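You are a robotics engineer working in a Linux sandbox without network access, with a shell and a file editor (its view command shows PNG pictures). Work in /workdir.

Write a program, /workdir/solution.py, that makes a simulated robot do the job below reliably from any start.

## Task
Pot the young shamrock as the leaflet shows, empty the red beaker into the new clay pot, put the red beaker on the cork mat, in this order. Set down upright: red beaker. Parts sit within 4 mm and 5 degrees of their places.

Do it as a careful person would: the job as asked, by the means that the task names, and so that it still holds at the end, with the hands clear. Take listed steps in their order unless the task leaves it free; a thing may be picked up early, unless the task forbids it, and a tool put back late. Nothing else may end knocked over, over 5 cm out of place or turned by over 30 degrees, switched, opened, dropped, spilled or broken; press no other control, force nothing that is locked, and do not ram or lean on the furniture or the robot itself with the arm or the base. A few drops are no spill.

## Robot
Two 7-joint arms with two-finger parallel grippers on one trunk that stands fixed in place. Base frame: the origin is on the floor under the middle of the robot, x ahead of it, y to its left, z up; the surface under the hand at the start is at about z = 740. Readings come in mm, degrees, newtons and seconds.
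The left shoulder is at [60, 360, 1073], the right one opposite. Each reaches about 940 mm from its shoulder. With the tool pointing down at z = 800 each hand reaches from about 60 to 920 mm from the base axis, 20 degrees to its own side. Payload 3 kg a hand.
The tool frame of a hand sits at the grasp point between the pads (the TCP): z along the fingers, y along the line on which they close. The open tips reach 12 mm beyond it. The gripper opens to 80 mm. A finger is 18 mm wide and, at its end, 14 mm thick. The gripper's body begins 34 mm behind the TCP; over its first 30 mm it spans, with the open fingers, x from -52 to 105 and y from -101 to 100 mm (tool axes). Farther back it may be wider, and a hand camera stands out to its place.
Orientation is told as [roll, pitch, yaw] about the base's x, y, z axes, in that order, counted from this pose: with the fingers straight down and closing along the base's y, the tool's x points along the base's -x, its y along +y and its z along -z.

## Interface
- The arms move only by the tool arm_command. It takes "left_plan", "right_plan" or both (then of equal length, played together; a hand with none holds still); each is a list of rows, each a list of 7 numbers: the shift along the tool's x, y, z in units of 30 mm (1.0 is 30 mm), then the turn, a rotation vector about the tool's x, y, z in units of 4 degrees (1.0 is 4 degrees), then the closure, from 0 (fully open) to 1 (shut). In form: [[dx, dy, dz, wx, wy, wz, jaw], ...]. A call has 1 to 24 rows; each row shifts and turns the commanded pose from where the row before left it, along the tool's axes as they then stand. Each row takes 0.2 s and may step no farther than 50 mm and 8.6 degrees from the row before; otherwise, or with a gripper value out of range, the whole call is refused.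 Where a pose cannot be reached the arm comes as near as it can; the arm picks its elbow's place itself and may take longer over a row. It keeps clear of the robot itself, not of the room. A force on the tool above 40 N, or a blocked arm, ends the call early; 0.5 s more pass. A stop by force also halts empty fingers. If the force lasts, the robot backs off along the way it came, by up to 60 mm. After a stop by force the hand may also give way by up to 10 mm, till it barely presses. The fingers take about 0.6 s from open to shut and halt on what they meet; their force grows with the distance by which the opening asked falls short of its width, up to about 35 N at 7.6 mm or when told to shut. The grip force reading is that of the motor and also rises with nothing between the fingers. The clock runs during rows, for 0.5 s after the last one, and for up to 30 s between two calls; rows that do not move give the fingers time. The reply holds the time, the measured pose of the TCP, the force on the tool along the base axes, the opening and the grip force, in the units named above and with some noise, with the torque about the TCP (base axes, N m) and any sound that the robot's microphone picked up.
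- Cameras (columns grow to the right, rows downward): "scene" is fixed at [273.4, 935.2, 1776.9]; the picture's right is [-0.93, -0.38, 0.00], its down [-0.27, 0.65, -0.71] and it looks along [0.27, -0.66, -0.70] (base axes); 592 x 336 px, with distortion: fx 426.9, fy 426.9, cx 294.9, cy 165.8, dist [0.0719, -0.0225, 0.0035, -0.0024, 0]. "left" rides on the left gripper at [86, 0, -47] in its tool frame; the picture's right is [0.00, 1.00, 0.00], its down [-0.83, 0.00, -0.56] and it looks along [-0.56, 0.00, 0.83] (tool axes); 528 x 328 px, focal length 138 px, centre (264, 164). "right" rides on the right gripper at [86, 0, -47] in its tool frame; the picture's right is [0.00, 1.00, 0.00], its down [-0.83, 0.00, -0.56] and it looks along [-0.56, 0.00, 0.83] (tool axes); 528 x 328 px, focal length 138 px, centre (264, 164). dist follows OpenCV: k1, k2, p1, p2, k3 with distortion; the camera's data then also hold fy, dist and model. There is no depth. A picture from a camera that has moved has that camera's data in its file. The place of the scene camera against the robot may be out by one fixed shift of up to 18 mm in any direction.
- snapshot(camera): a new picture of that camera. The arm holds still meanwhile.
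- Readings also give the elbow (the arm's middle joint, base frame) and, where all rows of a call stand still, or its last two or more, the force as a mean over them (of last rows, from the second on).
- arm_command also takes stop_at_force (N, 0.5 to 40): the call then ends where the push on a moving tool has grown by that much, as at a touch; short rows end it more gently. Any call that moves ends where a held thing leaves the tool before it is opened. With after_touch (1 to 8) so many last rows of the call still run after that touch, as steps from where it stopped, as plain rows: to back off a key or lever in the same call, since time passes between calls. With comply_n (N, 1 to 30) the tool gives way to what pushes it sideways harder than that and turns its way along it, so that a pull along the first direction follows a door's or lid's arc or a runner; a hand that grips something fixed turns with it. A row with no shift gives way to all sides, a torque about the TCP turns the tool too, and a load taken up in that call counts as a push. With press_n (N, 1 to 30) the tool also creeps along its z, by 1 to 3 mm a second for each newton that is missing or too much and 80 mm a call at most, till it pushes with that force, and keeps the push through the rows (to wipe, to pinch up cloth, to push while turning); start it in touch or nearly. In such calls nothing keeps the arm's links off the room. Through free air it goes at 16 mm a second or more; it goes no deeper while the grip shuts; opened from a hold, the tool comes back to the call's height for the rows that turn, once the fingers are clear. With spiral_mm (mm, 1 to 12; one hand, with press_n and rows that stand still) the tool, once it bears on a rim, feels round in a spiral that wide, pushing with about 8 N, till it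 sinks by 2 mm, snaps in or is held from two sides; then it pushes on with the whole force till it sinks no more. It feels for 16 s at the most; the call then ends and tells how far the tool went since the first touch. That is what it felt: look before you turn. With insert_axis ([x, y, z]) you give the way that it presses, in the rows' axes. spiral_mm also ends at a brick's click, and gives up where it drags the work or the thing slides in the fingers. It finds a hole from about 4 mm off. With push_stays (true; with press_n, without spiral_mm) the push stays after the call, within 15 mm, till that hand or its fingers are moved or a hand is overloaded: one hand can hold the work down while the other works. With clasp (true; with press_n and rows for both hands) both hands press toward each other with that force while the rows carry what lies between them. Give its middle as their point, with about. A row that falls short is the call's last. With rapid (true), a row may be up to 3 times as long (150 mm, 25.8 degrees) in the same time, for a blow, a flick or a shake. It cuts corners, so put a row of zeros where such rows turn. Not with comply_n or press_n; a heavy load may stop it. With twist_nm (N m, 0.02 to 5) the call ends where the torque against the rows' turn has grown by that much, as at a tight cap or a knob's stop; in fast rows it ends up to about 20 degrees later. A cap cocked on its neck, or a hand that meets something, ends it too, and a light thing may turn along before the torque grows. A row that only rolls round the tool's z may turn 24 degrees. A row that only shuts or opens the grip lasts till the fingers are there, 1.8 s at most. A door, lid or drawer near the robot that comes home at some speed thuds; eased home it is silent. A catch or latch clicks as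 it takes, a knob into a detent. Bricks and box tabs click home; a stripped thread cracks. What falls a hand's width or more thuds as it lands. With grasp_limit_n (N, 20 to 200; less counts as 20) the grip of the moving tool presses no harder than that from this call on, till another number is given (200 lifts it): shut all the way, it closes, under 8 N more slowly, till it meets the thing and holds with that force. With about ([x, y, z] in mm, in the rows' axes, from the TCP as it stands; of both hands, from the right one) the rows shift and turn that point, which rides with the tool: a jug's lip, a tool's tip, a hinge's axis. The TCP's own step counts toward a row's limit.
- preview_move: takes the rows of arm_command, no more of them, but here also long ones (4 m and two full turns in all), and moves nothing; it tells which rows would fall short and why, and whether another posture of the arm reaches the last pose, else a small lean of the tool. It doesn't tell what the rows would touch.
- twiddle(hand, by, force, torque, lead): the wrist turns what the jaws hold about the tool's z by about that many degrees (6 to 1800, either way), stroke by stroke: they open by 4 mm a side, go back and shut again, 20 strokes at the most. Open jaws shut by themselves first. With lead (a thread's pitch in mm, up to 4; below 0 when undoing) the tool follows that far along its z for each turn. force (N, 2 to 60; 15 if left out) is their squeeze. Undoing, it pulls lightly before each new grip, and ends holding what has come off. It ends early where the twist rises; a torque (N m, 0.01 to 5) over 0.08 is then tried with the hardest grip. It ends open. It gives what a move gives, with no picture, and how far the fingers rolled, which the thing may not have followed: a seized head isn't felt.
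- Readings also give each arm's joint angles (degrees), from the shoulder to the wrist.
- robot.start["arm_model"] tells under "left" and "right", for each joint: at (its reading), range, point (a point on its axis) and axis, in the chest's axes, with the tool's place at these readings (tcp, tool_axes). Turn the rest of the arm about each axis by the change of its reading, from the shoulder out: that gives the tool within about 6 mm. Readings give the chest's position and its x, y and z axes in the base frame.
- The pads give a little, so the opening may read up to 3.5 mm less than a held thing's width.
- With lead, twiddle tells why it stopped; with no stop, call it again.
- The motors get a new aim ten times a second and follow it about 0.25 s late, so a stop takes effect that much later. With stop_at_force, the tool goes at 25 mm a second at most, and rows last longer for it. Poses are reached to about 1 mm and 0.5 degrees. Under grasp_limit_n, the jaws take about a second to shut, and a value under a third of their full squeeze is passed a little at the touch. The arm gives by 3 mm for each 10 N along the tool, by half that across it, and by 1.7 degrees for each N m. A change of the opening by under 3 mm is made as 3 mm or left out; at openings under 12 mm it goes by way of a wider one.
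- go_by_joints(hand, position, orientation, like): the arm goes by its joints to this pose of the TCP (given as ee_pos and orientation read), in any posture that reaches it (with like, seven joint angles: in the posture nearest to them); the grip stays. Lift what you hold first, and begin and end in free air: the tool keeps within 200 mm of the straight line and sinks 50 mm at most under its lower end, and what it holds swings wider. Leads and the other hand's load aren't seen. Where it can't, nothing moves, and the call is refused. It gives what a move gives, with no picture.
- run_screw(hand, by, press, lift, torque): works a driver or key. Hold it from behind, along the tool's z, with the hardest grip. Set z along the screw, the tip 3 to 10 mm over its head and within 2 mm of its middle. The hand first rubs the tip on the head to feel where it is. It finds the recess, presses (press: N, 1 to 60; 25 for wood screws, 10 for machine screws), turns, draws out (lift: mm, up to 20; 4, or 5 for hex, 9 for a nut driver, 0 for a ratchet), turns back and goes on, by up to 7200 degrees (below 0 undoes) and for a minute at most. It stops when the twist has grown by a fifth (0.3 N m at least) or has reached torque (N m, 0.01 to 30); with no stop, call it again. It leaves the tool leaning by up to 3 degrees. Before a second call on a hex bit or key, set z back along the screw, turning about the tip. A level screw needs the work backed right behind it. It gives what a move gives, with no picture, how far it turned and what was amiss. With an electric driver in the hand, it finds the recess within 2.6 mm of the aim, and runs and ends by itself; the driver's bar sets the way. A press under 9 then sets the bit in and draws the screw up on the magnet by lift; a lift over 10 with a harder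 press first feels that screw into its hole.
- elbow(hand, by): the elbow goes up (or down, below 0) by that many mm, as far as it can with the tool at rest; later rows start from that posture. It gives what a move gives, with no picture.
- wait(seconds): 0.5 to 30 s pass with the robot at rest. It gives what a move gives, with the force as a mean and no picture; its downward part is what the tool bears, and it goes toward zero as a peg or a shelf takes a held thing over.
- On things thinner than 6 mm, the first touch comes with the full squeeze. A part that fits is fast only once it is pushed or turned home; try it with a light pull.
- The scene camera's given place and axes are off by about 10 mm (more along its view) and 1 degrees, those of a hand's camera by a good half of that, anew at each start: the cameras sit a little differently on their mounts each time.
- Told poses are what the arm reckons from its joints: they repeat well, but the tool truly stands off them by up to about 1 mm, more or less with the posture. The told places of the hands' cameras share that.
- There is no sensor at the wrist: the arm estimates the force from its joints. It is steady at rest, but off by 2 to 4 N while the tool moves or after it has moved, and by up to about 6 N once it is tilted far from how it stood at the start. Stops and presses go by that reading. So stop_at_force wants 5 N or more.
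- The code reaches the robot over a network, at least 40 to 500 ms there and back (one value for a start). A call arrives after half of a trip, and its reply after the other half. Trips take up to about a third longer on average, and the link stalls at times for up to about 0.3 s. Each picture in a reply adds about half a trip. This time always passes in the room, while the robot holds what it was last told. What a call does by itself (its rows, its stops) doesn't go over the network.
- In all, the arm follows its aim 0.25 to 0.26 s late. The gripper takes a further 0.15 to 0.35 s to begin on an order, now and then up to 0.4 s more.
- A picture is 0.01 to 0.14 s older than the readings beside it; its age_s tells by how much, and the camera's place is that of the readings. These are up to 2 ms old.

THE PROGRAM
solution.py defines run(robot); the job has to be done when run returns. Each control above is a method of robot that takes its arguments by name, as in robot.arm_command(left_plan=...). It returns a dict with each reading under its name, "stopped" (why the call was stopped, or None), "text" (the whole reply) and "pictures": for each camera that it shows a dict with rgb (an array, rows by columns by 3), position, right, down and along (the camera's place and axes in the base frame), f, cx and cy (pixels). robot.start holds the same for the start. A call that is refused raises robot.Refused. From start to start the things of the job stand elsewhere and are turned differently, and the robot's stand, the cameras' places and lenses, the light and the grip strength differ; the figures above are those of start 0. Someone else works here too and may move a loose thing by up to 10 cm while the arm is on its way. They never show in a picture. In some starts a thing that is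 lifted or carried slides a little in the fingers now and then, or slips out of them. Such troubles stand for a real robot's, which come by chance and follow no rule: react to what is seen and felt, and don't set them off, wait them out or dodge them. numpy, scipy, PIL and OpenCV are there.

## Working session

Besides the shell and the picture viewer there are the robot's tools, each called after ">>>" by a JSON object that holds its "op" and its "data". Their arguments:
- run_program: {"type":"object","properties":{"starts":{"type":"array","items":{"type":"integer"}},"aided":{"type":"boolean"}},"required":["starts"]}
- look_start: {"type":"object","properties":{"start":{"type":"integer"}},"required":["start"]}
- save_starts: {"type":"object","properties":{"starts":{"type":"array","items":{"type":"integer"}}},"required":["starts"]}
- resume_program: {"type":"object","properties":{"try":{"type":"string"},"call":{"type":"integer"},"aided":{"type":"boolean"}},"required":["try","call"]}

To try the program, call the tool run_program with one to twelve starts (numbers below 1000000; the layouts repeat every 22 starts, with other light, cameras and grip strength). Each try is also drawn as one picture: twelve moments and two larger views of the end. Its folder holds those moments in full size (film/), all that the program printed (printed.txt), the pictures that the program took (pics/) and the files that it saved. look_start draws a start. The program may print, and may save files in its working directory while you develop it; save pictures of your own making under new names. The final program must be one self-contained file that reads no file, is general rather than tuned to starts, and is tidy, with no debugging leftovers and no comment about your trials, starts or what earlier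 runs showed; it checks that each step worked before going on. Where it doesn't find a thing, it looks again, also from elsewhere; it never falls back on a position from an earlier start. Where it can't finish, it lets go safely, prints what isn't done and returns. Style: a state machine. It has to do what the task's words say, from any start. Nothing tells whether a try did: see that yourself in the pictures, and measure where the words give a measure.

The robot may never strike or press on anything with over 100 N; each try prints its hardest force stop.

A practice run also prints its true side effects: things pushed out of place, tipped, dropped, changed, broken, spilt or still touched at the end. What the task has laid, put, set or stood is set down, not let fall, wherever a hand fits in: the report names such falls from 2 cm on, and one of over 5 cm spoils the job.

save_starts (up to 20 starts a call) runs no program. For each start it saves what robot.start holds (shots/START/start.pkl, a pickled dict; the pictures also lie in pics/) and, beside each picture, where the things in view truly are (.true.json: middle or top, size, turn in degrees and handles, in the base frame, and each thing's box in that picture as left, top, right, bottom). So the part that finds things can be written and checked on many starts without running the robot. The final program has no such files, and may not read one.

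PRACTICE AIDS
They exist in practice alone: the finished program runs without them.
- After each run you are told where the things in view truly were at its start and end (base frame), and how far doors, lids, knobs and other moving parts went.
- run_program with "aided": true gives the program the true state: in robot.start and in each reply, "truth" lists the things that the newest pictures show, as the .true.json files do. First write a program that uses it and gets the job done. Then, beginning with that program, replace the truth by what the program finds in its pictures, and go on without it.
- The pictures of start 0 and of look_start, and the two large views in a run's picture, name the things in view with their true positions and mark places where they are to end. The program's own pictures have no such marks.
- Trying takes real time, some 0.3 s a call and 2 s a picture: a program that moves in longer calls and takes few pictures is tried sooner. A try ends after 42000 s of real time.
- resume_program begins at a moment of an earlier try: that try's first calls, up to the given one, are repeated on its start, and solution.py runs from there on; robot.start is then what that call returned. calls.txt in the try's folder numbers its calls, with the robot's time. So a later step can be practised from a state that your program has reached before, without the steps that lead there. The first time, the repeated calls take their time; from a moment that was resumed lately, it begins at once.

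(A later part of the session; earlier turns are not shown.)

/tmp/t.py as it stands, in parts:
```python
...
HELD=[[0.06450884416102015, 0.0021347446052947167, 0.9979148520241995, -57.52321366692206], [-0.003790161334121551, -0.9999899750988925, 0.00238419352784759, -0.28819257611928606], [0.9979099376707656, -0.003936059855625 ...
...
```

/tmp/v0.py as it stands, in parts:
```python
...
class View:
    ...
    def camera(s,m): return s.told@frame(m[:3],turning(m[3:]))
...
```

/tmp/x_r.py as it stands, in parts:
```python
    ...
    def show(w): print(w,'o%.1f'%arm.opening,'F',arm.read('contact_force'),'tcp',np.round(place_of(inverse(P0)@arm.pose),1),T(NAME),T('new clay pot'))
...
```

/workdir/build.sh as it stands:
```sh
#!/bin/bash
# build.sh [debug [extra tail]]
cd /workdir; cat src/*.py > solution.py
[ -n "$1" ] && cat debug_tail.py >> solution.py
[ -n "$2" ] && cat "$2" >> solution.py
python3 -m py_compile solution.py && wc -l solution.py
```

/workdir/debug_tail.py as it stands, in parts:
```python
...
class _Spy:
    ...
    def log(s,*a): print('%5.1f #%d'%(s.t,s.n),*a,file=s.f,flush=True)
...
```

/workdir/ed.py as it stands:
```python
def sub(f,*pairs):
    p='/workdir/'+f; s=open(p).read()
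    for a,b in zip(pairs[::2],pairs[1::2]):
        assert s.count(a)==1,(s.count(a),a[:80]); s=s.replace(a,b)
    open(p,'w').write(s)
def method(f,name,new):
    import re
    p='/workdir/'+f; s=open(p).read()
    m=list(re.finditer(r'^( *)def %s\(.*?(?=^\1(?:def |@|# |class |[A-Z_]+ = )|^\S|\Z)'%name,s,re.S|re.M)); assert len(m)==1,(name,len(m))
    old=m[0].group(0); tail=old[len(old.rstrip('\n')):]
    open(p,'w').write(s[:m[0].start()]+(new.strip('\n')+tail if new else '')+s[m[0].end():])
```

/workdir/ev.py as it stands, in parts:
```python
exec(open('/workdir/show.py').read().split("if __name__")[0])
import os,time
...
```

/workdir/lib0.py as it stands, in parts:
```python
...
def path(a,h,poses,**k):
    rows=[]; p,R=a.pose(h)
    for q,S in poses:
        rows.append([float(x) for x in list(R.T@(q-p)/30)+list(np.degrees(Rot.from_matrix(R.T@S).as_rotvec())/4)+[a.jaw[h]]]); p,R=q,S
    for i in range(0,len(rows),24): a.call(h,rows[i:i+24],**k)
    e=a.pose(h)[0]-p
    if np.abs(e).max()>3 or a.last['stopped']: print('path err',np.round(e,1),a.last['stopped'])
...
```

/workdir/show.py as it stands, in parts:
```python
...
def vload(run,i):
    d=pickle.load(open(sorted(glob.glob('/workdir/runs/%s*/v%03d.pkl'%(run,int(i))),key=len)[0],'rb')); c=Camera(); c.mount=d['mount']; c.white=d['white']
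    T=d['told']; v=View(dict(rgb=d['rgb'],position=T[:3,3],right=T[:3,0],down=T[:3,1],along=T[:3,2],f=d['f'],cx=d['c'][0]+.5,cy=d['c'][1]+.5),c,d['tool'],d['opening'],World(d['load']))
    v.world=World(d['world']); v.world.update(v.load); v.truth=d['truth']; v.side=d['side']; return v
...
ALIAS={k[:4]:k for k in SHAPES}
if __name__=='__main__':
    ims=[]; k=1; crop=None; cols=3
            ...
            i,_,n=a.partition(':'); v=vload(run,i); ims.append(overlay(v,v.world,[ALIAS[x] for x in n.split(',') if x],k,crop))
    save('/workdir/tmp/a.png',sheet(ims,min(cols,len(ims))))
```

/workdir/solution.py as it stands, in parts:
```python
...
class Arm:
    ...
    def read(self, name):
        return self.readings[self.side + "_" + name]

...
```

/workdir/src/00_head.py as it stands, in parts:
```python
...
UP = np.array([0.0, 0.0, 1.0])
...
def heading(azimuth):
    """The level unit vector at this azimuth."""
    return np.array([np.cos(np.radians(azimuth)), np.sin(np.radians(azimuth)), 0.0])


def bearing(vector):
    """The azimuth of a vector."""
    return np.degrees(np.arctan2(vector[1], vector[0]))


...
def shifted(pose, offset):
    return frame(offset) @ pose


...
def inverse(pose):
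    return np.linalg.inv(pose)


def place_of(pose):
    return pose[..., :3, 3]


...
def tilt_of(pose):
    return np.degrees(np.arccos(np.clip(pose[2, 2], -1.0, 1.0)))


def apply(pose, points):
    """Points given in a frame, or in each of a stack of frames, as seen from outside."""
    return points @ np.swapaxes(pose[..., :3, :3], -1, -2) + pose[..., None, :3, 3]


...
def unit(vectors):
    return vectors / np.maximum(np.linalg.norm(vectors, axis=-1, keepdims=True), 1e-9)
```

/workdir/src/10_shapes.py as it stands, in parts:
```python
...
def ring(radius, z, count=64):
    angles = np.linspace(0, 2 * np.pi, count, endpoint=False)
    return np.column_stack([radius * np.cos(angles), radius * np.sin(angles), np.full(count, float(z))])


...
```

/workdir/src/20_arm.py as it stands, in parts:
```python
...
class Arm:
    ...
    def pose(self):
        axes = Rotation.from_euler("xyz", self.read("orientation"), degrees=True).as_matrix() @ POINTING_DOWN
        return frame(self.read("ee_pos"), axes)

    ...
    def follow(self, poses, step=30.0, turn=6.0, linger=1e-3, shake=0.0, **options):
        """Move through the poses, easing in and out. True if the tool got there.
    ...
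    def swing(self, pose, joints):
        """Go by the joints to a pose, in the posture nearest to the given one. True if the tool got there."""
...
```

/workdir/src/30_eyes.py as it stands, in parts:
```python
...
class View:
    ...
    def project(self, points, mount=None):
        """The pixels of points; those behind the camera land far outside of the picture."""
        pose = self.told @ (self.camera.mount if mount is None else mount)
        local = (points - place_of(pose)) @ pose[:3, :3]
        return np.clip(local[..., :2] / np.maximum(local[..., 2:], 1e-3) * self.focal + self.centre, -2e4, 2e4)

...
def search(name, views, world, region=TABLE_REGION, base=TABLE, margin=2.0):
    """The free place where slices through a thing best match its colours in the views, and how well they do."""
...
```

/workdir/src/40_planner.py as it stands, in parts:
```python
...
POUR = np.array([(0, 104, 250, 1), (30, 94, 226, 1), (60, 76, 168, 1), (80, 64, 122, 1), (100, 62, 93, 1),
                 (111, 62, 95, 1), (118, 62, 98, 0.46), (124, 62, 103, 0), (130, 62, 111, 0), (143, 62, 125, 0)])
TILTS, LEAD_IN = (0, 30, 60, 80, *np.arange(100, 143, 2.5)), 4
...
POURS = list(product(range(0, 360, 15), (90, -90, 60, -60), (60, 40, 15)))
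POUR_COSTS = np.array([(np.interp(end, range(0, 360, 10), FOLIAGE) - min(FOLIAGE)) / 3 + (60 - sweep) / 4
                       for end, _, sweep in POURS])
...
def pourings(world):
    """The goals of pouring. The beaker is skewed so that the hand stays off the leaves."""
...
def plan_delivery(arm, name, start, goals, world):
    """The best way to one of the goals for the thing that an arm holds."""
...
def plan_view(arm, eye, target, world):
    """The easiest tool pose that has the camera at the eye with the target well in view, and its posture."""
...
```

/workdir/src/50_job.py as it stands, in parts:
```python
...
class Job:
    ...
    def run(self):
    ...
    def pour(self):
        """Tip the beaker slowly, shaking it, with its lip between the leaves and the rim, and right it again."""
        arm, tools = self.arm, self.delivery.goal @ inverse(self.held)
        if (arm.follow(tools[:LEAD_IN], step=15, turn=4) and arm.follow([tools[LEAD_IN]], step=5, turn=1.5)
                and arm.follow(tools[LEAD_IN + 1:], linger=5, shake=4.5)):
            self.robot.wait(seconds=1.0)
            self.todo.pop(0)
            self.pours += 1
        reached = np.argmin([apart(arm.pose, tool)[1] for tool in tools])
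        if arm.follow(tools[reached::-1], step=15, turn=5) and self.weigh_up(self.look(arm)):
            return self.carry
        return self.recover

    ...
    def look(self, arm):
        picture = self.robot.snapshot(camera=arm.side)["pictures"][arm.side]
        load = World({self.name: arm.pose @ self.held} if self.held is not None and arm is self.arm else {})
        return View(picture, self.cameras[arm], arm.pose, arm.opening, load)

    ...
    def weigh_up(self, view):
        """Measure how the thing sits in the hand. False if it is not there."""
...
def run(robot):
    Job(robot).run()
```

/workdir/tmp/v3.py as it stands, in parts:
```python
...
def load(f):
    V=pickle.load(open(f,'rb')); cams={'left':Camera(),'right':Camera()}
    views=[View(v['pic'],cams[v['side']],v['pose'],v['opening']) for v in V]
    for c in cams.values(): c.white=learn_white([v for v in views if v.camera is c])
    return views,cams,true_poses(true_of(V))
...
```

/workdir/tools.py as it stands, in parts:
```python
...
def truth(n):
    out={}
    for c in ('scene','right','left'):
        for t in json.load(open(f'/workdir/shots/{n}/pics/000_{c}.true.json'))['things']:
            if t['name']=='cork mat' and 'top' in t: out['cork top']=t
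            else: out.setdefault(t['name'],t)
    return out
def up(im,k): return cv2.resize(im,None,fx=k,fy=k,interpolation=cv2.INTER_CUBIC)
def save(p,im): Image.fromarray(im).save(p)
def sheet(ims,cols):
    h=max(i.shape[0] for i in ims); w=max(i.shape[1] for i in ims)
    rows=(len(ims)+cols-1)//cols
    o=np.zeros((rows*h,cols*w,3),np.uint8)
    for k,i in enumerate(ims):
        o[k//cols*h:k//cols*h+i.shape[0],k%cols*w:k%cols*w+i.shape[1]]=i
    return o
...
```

```bash
cd /workdir; cat > /tmp/x_q.py <<'E'

import os as _os
def HOOK(job,S):
    global POUR,POURS,POUR_COSTS,TILTS
    job.name='beaker'; job.held=np.array(HELD); job.arm.closure=1.0; arm=job.arm; job.asides=None
    key=sorted(VARS)[_os.urandom(1)[0]%len(VARS)]; V={**dict(w=(111,124),sweep=60,linger=5,shake=4.5,r=62,dz=0,ends=None,prof=None),**VARS[key]}
    base=POUR.copy(); T=np.array(TILTS,float); POUR=np.column_stack([T]+[np.interp(T,base[:,0],base[:,k]) for k in (1,2)]+[np.interp(T,*(V['prof'] or (V['w'],(1,0))))])
    POUR[3:,1]+=V['r']-62; POUR[3:,2]+=V['dz']
    keep=[k for k,p in enumerate(POURS) if p[2]==60 and (not V['ends'] or p[0] in V['ends'])]; POUR_COSTS=POUR_COSTS[keep]; POURS=[(*POURS[k][:2],V['sweep']) for k in keep]
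    def go():
        S.snapshot(camera='scene'); G=pourings(job.world)
        job.delivery=plan_delivery(arm,'beaker',arm.pose@job.held,G,job.world)
        if not job.delivery: S.log('POURED',key,'NO PLAN'); return
        arm.follow(job.delivery.path@inverse(job.held),step=25,turn=5)
        g=job.delivery.goal; k=np.abs(G-g)[:,:,:2].sum(axis=(1,2,3)).argmin(); tools=g@inverse(job.held); pot=job.world['pot']
        R=apply(g[-1],ring(29,140)); az=bearing(R[R[:,2].argmin()]-place_of(pot)); u=heading(az); cmd=arm.command; tr=[]; p0=np.array(S.T['shamrock']['centre'],float)
        def c2(rows,**kw):
            cmd(rows,**kw); d=S.T['shamrock']['centre']-p0; tr.append('%.0f:%.0f,%.0f'%(tilt_of(arm.pose@job.held),-d@u+0,d@heading(az+90)+0)+''.join('/%s%.0f'%(n,t['at']) for n,t in S.U.items() if abs(t.get('at',0))>1.6))
        arm.command=c2
        ok=arm.follow(tools[:LEAD_IN],step=15,turn=4) and arm.follow([tools[LEAD_IN]],step=5,turn=1.5) and arm.follow(tools[LEAD_IN+1:],linger=V['linger'],shake=V['shake']); S.wait(seconds=1.)
        arm.follow(tools[::-1],step=15,turn=5); arm.command=cmd; d=S.T['shamrock']['centre']-p0
        S.log('POURED',key,ok,POURS[k],'az %.0f'%az,'push %.1f'%np.linalg.norm(d),*tr[1:])
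        arm.follow([shifted(arm.pose,unit((arm.chain.shoulder*(1,1.6,1)-place_of(arm.pose))*(1,1,0))*250+UP*60)])
        job.park=lambda a:0; other=[a for a in job.arms if a is not arm][0]; s=np.sign(POURS[k][1])
        for d in (heading(az)*30+UP*260,heading(az+s*55)*30+UP*260):
            ch=plan_view(other,place_of(pot)+d,place_of(pot),job.world)
            if ch and other.swing(*ch): job.look(other)
        job.todo=[]; globals()['AFTER']=False
    job.survey=go
E
cat > /tmp/xq.sh <<'E'
#!/bin/bash
# xq.sh run view 'VARS=...'
cd /workdir; python3 mkresume.py $1 $2 soil > /tmp/t.py
python3 - >> /tmp/t.py <<F
import pickle,numpy as np
d=pickle.load(open('/workdir/runs/$1/v%03d.pkl'%$2,'rb')); print('HELD=%r'%(np.linalg.inv(d['tool'])@d['load']['beaker']).tolist())
F
cat /tmp/x_q.py >> /tmp/t.py; echo "$3" >> /tmp/t.py; ./build.sh debug /tmp/t.py
E
chmod +x /tmp/xq.sh; grep -B2 POUR runs/087_start15/log.txt runs/085_start10/log.txt | cut -c1-150; python3 - <<'E'
import pickle,json,glob
print([t for t in json.load(open(glob.glob('/workdir/shots/0/pics/*scene*.true.json')[0] if glob.glob('/workdir/shots/0/pics/*scene*.true.json') else glob.glob('/workdir/shots/*/*scene*.true.json')[0])) if 'tuft' in str(t)][:1])
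E
```

```text
runs/087_start15/log.txt-490.1 #226 grasp open 53.2 -> carry intool [-0.8 -1.  -0.3] 
runs/087_start15/log.txt-495.6 #228 weigh_up v71 True o53.2 priore(1.5,-1.3,1.9 t0/1) s0.95/132 e(1.2,-1.2,1.9 t1/1) 
runs/087_start15/log.txt:498.4 #229 POUR (120, -60, 60) az -84 plant-rel 119 e(-1.1,0.8,-0.8) e(0.3,-1.2,2.1) TRUEMISS (1.7,2.7) z784 tilt0
--
runs/085_start10/log.txt-526.9 #250 grasp open 53.9 -> carry intool [-0.1  0.3 -0.6] 
runs/085_start10/log.txt-533.2 #252 weigh_up v82 True o53.9 priore(1.9,-1.6,1.3 t0/1) s0.95/150 e(2.1,-1.7,1.3 t0/1) 
runs/085_start10/log.txt:536.5 #253 POUR (120, -60, 60) az -91 plant-rel 119 e(-0.9,-0.4,-0.8) e(2.7,-0.8,1.6 t0/1) TRUEMISS (-3.3,-1.1) z784 tilt0
[]
```

```bash
cd /workdir; python3 - <<'E'
import pickle,glob,re
s=open('/workdir/runs/087_start15/solution.py').read()
import json
for f in glob.glob('/workdir/shots/*/**/*.true.json',recursive=True)[:6]:
    t=json.load(open(f)); t=t if isinstance(t,list) else t.get('things',t)
    x=[k for k in t if 'tuft' in str(k)][:1]
    if x: print(x); break
E
```

```text
[{'name': 'fifth young leaf tuft', 'centre': [655.0, -400.0, 834.0], 'moves': 'turns', 'axis': [-0.82, -0.57, 0.0], 'pivot': [665.0, -416.0, 788.0], 'now': 0.0, 'shut_open': [-45.0, 60.0], 'box': [364, 89, 376, 112]}]
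```

```bash
cd /workdir; sed -i "s/t\['at'\]/t['now']/; s/t.get('at',0)/t['now']/" /tmp/x_q.py; sed -n 227,230p runs/087_start15/calls.txt; /tmp/xq.sh 087_start15 71 'VARS=dict(a={})'
```

```text
227 495.6 s arm_command
228 495.9 s snapshot
229 498.4 s arm_command
230 503.6 s arm_command
1731 solution.py
```

>>> {"op": "resume_program", "data": {"try": "runs/087_start15", "call": 227, "aided": true}}

```text
start 15: the program ran to its end; ended at 551 s after 16 calls; force stops 0; side effects: rp beaker is still touched; picture: runs/089_start15/film.png
truly, at the start (base frame, mm): wooden pot stand middle [812.0, -82.0, 750.0], turned -110.0 degrees; yellow name label middle [609.0, -144.0, 769.0], turned -70.0 degrees; glazed saucer middle [604.0, 166.0, 753.0], turned 111.0 degrees; new clay pot middle [829.0, 148.0, 783.0], turned -73.0 degrees; drainage disc middle [755.0, 321.0, 746.0], turned 152.0 degrees; coir disc middle [630.0, 384.0, 747.0], turned 109.0 degrees; young shamrock middle [803.0, -316.0, 763.0], turned 89.0 degrees; red beaker middle [762.0, -401.0, 810.0], turned 75.0 degrees; cork mat top [651.0, -374.0, 745.0], turned -86.0 degrees; second young leaf tuft middle [775.0, -316.0, 834.0], turned to 0.0 degrees (shut -45.0, open 60.0); third young leaf tuft middle [795.0, -341.0, 838.0], turned to 0.0 degrees (shut -45.0, open 60.0); first young leaf tuft middle [795.0, -288.0, 830.0], turned to 0.0 degrees (shut -45.0, open 60.0); little label block middle [609.0, -144.0, 750.0], turned -70.0 degrees; cork mat middle [651.0, -374.0, 743.0], turned -86.0 degrees; fifth young leaf tuft middle [826.0, -301.0, 834.0], turned to 0.0 degrees (shut -45.0, open 60.0); fourth young leaf tuft middle [824.0, -333.0, 836.0], turned to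 0.0 degrees (shut -45.0, open 60.0)
truly, at the end (base frame, mm): wooden pot stand middle [812.0, -82.0, 750.0], turned -110.0 degrees; yellow name label middle [730.0, -53.0, 769.0], turned -110.0 degrees; glazed saucer middle [826.0, -89.0, 759.0], turned 93.0 degrees; new clay pot middle [828.0, -88.0, 795.0], turned -77.0 degrees; young shamrock middle [824.0, -84.0, 807.0], turned 136.0 degrees; red beaker middle [511.0, -301.0, 989.0], turned 95.0 degrees; cork mat top [651.0, -374.0, 745.0], turned -86.0 degrees; second young leaf tuft middle [805.0, -104.0, 878.0], turned to 0.6 degrees (shut -45.0, open 60.0); first young leaf tuft middle [799.0, -70.0, 874.0], turned to -0.3 degrees (shut -45.0, open 60.0); third young leaf tuft middle [837.0, -106.0, 882.0], turned to -0.2 degrees (shut -45.0, open 60.0); fifth young leaf tuft middle [829.0, -57.0, 878.0], turned to -0.2 degrees (shut -45.0, open 60.0); fourth young leaf tuft middle [851.0, -79.0, 879.0], turned to 0.0 degrees (shut -45.0, open 60.0); little label block middle [609.0, -144.0, 750.0], turned -70.0 degrees; cork mat middle [651.0, -374.0, 743.0], turned -86.0 degrees; leaflet middle [1084.0, -111.0, 873.0], turned -90.0 degrees
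truly, parts that move: second young leaf tuft turns from -45 (shut) to 60 (open) degrees: 0 at the start, -16.5 to 0.6 on the way, 0.6 at the end; third young leaf tuft turns from -45 (shut) to 60 (open) degrees: 0 at the start, -0.7 to 0 on the way, -0.2 at the end; first young leaf tuft turns from -45 (shut) to 60 (open) degrees: 0 at the start, -0.7 to 0 on the way, -0.3 at the end; fifth young leaf tuft turns from -45 (shut) to 60 (open) degrees: 0 at the start, -31 to 0 on the way, -0.2 at the end; fourth young leaf tuft turns from -45 (shut) to 60 (open) degrees: 0 at the start, 0 to 0.1 on the way, 0 at the end
```

```bash
cd /workdir; d=$(ls runs | tail -1); echo $d; cut -c1-250 runs/$d/log.txt
```

```text
089_start15
536.3 #10    MOVED shamrock [829.0, -89.0, 807.0] [-5.  5.  0.] yaw -21.0 tilt 0 arm_command tcp [ 13. -85. 154.] -> [-105.  -95.   81.]
541.4 #11 POURED a True (120, -60, 60) az -84 push 7.8 100:0,0 111:0,0 121:1,0 132:1,0 142:1,0 95:7,-4 0:7,-4
550.5 #16 END todo [] [] sauc (1.8,-0.5) z746 tilt0 pot (0.2,1.1) z752 tilt0 drai (0.5,0.1) z759 tilt0 coir (0.8,2.4) z771 tilt0 sham (-2.2,-4.0) z784 tilt0 labe (0.8,0.5) z747 tilt0 beak (-82.6,-134.6) z919 tilt0
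```

```bash
cd /workdir; python3 - <<'E'
from ed import *
sub('src/50_job.py','''        if arm.follow(tools[reached::-1], step=15, turn=5) and self.weigh_up(self.look(arm)):''','''        back = shifted(tools[reached::-1], UP * 40)
        if arm.follow(back, step=15, turn=5) and self.weigh_up(self.look(arm)):''','''with its lip between the leaves and the rim, and right it again."""''','''with its lip between the leaves and the rim, and right it higher up."""''')
E
sed -i 's/arm.follow(tools\[::-1\],step=15,turn=5)/arm.follow(shifted(tools[::-1],UP*40),step=15,turn=5)/' /tmp/x_q.py
cat > /tmp/heap.py <<'E'
# heap.py run... : height of the soil on the pot's wall, by azimuth along the sweep (0 = end, 60 = start)
import re
exec(open('/workdir/show.py').read().split("if __name__")[0])
ims=[]
for d in sum([sorted(glob.glob('/workdir/runs/%s*'%p)) for p in sys.argv[1:]],[]):
    L=open(d+'/log.txt').read(); m=re.search(r'POURED (\S+) (\w+) \((\S+), (\S+), (\S+)\) az (\S+) (push \S+) (.*)',L)
    if not m: print(d,L[-200:]); continue
    az=float(m[6]); s=np.sign(float(m[4])); A=np.arange(-60,150,2.); Z=np.arange(86,30,-1.); best=np.zeros(len(A)); row=[]
    for f in sorted(glob.glob(d+'/v*.pkl')):
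        v=vload(d.split('/')[-1],f[-7:-4]); c=np.array(v.truth['pot']['centre'],float); c[2]=751.5
        r=42.2+(Z-7)*.284-2.5; P=c+np.stack([r[:,None]*np.cos(np.radians(az+s*A)),r[:,None]*np.sin(np.radians(az+s*A)),Z[:,None]+0*A],-1)
        im=cv2.remap(v.rgb,v.project(P).astype(np.float32),None,cv2.INTER_LINEAR); row.append(np.clip((im/255)**.6*255,0,255).astype(np.uint8))
        w=im/v.camera.white; dark=(w[...,0]<.13)&(w[...,0]>.9*w[...,1]); dark=dark&np.roll(dark,-1,0)&np.roll(dark,-2,0)
        best=np.maximum(best,np.where(dark.any(0),Z[dark.argmax(0)],0))
    print(d[14:],m[1],m[2][0],m[3],m[4],m[5],m[7],'top %d |'%best.max(),*['%2d'%best[k:k+8].max() for k in range(6,102,8)],'|',re.sub(r'\d+:0,0 ?','',m[8].replace('-0','0')))
    if row: ims.append(cv2.resize(np.hstack((row*2)[:2]),None,fx=2,fy=1.6))
if ims: save('/workdir/tmp/a.png',sheet(ims,3))
E
python3 /tmp/heap.py 089; /tmp/xq.sh 087_start8 72 'VARS=dict(a={})'
```

```text
089_start15 a T 120 -60 60 push 7.8 top 80 | 51 64 73 80 79 80 79 78 80 80  0  0 | 121:1,0 132:1,0 142:1,0 95:7,-4 0:7,-4
1732 solution.py
```

>>> {"op": "resume_program", "data": {"try": "runs/087_start8", "call": 222, "aided": true}}

```text
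start 8: the program ran to its end; ended at 454 s after 16 calls; force stops 0; side effects: rp beaker is still touched; something was spilt; picture: runs/090_start8/film.png
truly, at the start (base frame, mm): wooden pot stand middle [644.0, -73.0, 750.0], turned -92.0 degrees; yellow name label middle [609.0, -264.0, 769.0], turned -98.0 degrees; glazed saucer middle [855.0, 298.0, 753.0], turned -52.0 degrees; new clay pot middle [633.0, 181.0, 783.0], turned 176.0 degrees; drainage disc middle [805.0, 76.0, 746.0], turned 131.0 degrees; coir disc middle [857.0, -25.0, 747.0], turned -115.0 degrees; young shamrock middle [901.0, -130.0, 763.0], turned -116.0 degrees; red beaker middle [705.0, -257.0, 810.0], turned -72.0 degrees; cork mat top [732.0, -480.0, 745.0], turned -73.0 degrees; little label block middle [609.0, -264.0, 750.0], turned -98.0 degrees
truly, at the end (base frame, mm): wooden pot stand middle [644.0, -73.0, 750.0], turned -92.0 degrees; yellow name label middle [557.0, -71.0, 769.0], turned -92.0 degrees; glazed saucer middle [659.0, -74.0, 759.0], turned -110.0 degrees; new clay pot middle [660.0, -73.0, 795.0], turned 174.0 degrees; young shamrock middle [660.0, -76.0, 807.0], turned -104.0 degrees; red beaker middle [563.0, -262.0, 1033.0], turned -58.0 degrees; cork mat top [732.0, -480.0, 745.0], turned -73.0 degrees; fifth young leaf tuft middle [635.0, -85.0, 878.0], turned to -0.3 degrees (shut -45.0, open 60.0); first young leaf tuft middle [662.0, -105.0, 873.0], turned to 0.6 degrees (shut -45.0, open 60.0); second young leaf tuft middle [687.0, -82.0, 878.0], turned to -0.5 degrees (shut -45.0, open 60.0); fourth young leaf tuft middle [644.0, -55.0, 880.0], turned to -0.6 degrees (shut -45.0, open 60.0); third young leaf tuft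 middle [673.0, -54.0, 882.0], turned to -0.6 degrees (shut -45.0, open 60.0); little label block middle [609.0, -264.0, 750.0], turned -98.0 degrees; cork mat middle [732.0, -480.0, 743.0], turned -73.0 degrees
truly, parts that move: fourth young leaf tuft turns from -45 (shut) to 60 (open) degrees: 0 at the start, -31.2 to 0 on the way, -0.6 at the end; fifth young leaf tuft turns from -45 (shut) to 60 (open) degrees: 0 at the start, -6.9 to 0 on the way, -0.3 at the end; third young leaf tuft turns from -45 (shut) to 60 (open) degrees: 0 at the start, -0.7 to 7.1 on the way, -0.6 at the end; first young leaf tuft turns from -45 (shut) to 60 (open) degrees: 0 at the start, -18.3 to 0.7 on the way, 0.6 at the end; second young leaf tuft turns from -45 (shut) to 60 (open) degrees: 0 at the start, -21.4 to 0 on the way, -0.5 at the end
```

```bash
cd /workdir; /tmp/xq.sh 087_start8 72 'VARS=dict(b=dict(w=(113,129),linger=6))'
```

```text
1732 solution.py
```

>>> {"op": "resume_program", "data": {"try": "runs/087_start8", "call": 222, "aided": true}}

```text
start 8: the program ran to its end; ended at 458 s after 17 calls; force stops 0; side effects: rp beaker is still touched; picture: runs/091_start8/film.png
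truly, at the start (base frame, mm): wooden pot stand middle [644.0, -73.0, 750.0], turned -92.0 degrees; yellow name label middle [609.0, -264.0, 769.0], turned -98.0 degrees; glazed saucer middle [855.0, 298.0, 753.0], turned -52.0 degrees; new clay pot middle [633.0, 181.0, 783.0], turned 176.0 degrees; drainage disc middle [805.0, 76.0, 746.0], turned 131.0 degrees; coir disc middle [857.0, -25.0, 747.0], turned -115.0 degrees; young shamrock middle [901.0, -130.0, 763.0], turned -116.0 degrees; red beaker middle [705.0, -257.0, 810.0], turned -72.0 degrees; cork mat top [732.0, -480.0, 745.0], turned -73.0 degrees; little label block middle [609.0, -264.0, 750.0], turned -98.0 degrees
truly, at the end (base frame, mm): wooden pot stand middle [644.0, -73.0, 750.0], turned -92.0 degrees; yellow name label middle [557.0, -71.0, 769.0], turned -92.0 degrees; glazed saucer middle [659.0, -74.0, 759.0], turned -110.0 degrees; new clay pot middle [660.0, -73.0, 795.0], turned 174.0 degrees; young shamrock middle [660.0, -75.0, 807.0], turned -104.0 degrees; red beaker middle [563.0, -261.0, 1031.0], turned -58.0 degrees; cork mat top [732.0, -480.0, 745.0], turned -73.0 degrees; fifth young leaf tuft middle [635.0, -85.0, 878.0], turned to -0.3 degrees (shut -45.0, open 60.0); first young leaf tuft middle [662.0, -105.0, 873.0], turned to 0.6 degrees (shut -45.0, open 60.0); second young leaf tuft middle [687.0, -81.0, 878.0], turned to -0.4 degrees (shut -45.0, open 60.0); fourth young leaf tuft middle [644.0, -55.0, 880.0], turned to -0.5 degrees (shut -45.0, open 60.0); third young leaf tuft middle [673.0, -54.0, 883.0], turned to -0.7 degrees (shut -45.0, open 60.0); little label block middle [609.0, -264.0, 750.0], turned -98.0 degrees; cork mat middle [732.0, -480.0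, 743.0], turned -73.0 degrees
truly, parts that move: second young leaf tuft turns from -45 (shut) to 60 (open) degrees: -0.7 at the start, -1 to -0.4 on the way, -0.4 at the end; first young leaf tuft turns from -45 (shut) to 60 (open) degrees: 0.7 at the start, 0.6 to 0.7 on the way, 0.6 at the end; third young leaf tuft turns from -45 (shut) to 60 (open) degrees: 0.5 at the start, -0.7 to 0.5 on the way, -0.7 at the end; fifth young leaf tuft turns from -45 (shut) to 60 (open) degrees: -0.3 at the start, -0.3 to -0.3 on the way, -0.3 at the end; fourth young leaf tuft turns from -45 (shut) to 60 (open) degrees: -0.7 at the start, -0.7 to -0.5 on the way, -0.5 at the end
```

```bash
cd /workdir; python3 /tmp/heap.py 089 090 091
```

```text
089_start15 a T 120 -60 60 push 7.8 top 80 | 51 64 73 80 79 80 79 78 80 80  0  0 | 121:1,0 132:1,0 142:1,0 95:7,-4 0:7,-4
090_start8 a T 135 -60 60 push 2.2 top 80 |  0 66 78 72 80 74  0  0 54 46  0  0 | 121:1,1 132:2,1 143:2,1 102:2,0 0:2,0
091_start8 b T 135 -60 60 push 3.0 top 80 | 40 41 67 80 80 80 78 63 67 51  0  0 | 117:1,1 125:2,1 134:2,1 142:3,2 101:3,2 0:3,2
```

View /workdir/tmp/a.png

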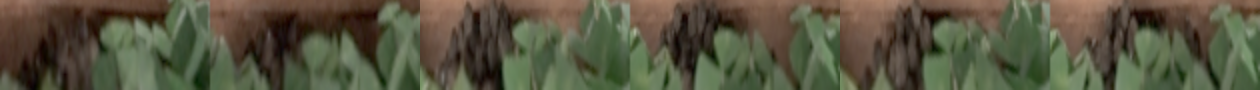

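```bash
cd /workdir; ls; wc -l src/*.py; cat build.sh
```

```text
__pycache__
build.sh
bundle.py
carve.py
carve2.py
debug_tail.py
ed.py
ev.py
kin.py
lg.py
lg.sh
lib0.py
measure.py
mkresume.py
pics
runs
search.py
shots
show.py
showlog.py
showlog2.py
solution.py
src
start0
tmp
tools.py
xl.sh
xp.sh
xr.sh
  108 src/00_head.py
  134 src/10_shapes.py
  179 src/20_arm.py
  362 src/30_eyes.py
  354 src/40_planner.py
  446 src/50_job.py
 1583 total
#!/bin/bash
# build.sh [debug [extra tail]]
cd /workdir; cat src/*.py > solution.py
[ -n "$1" ] && cat debug_tail.py >> solution.py
[ -n "$2" ] && cat "$2" >> solution.py
python3 -m py_compile solution.py && wc -l solution.py
```

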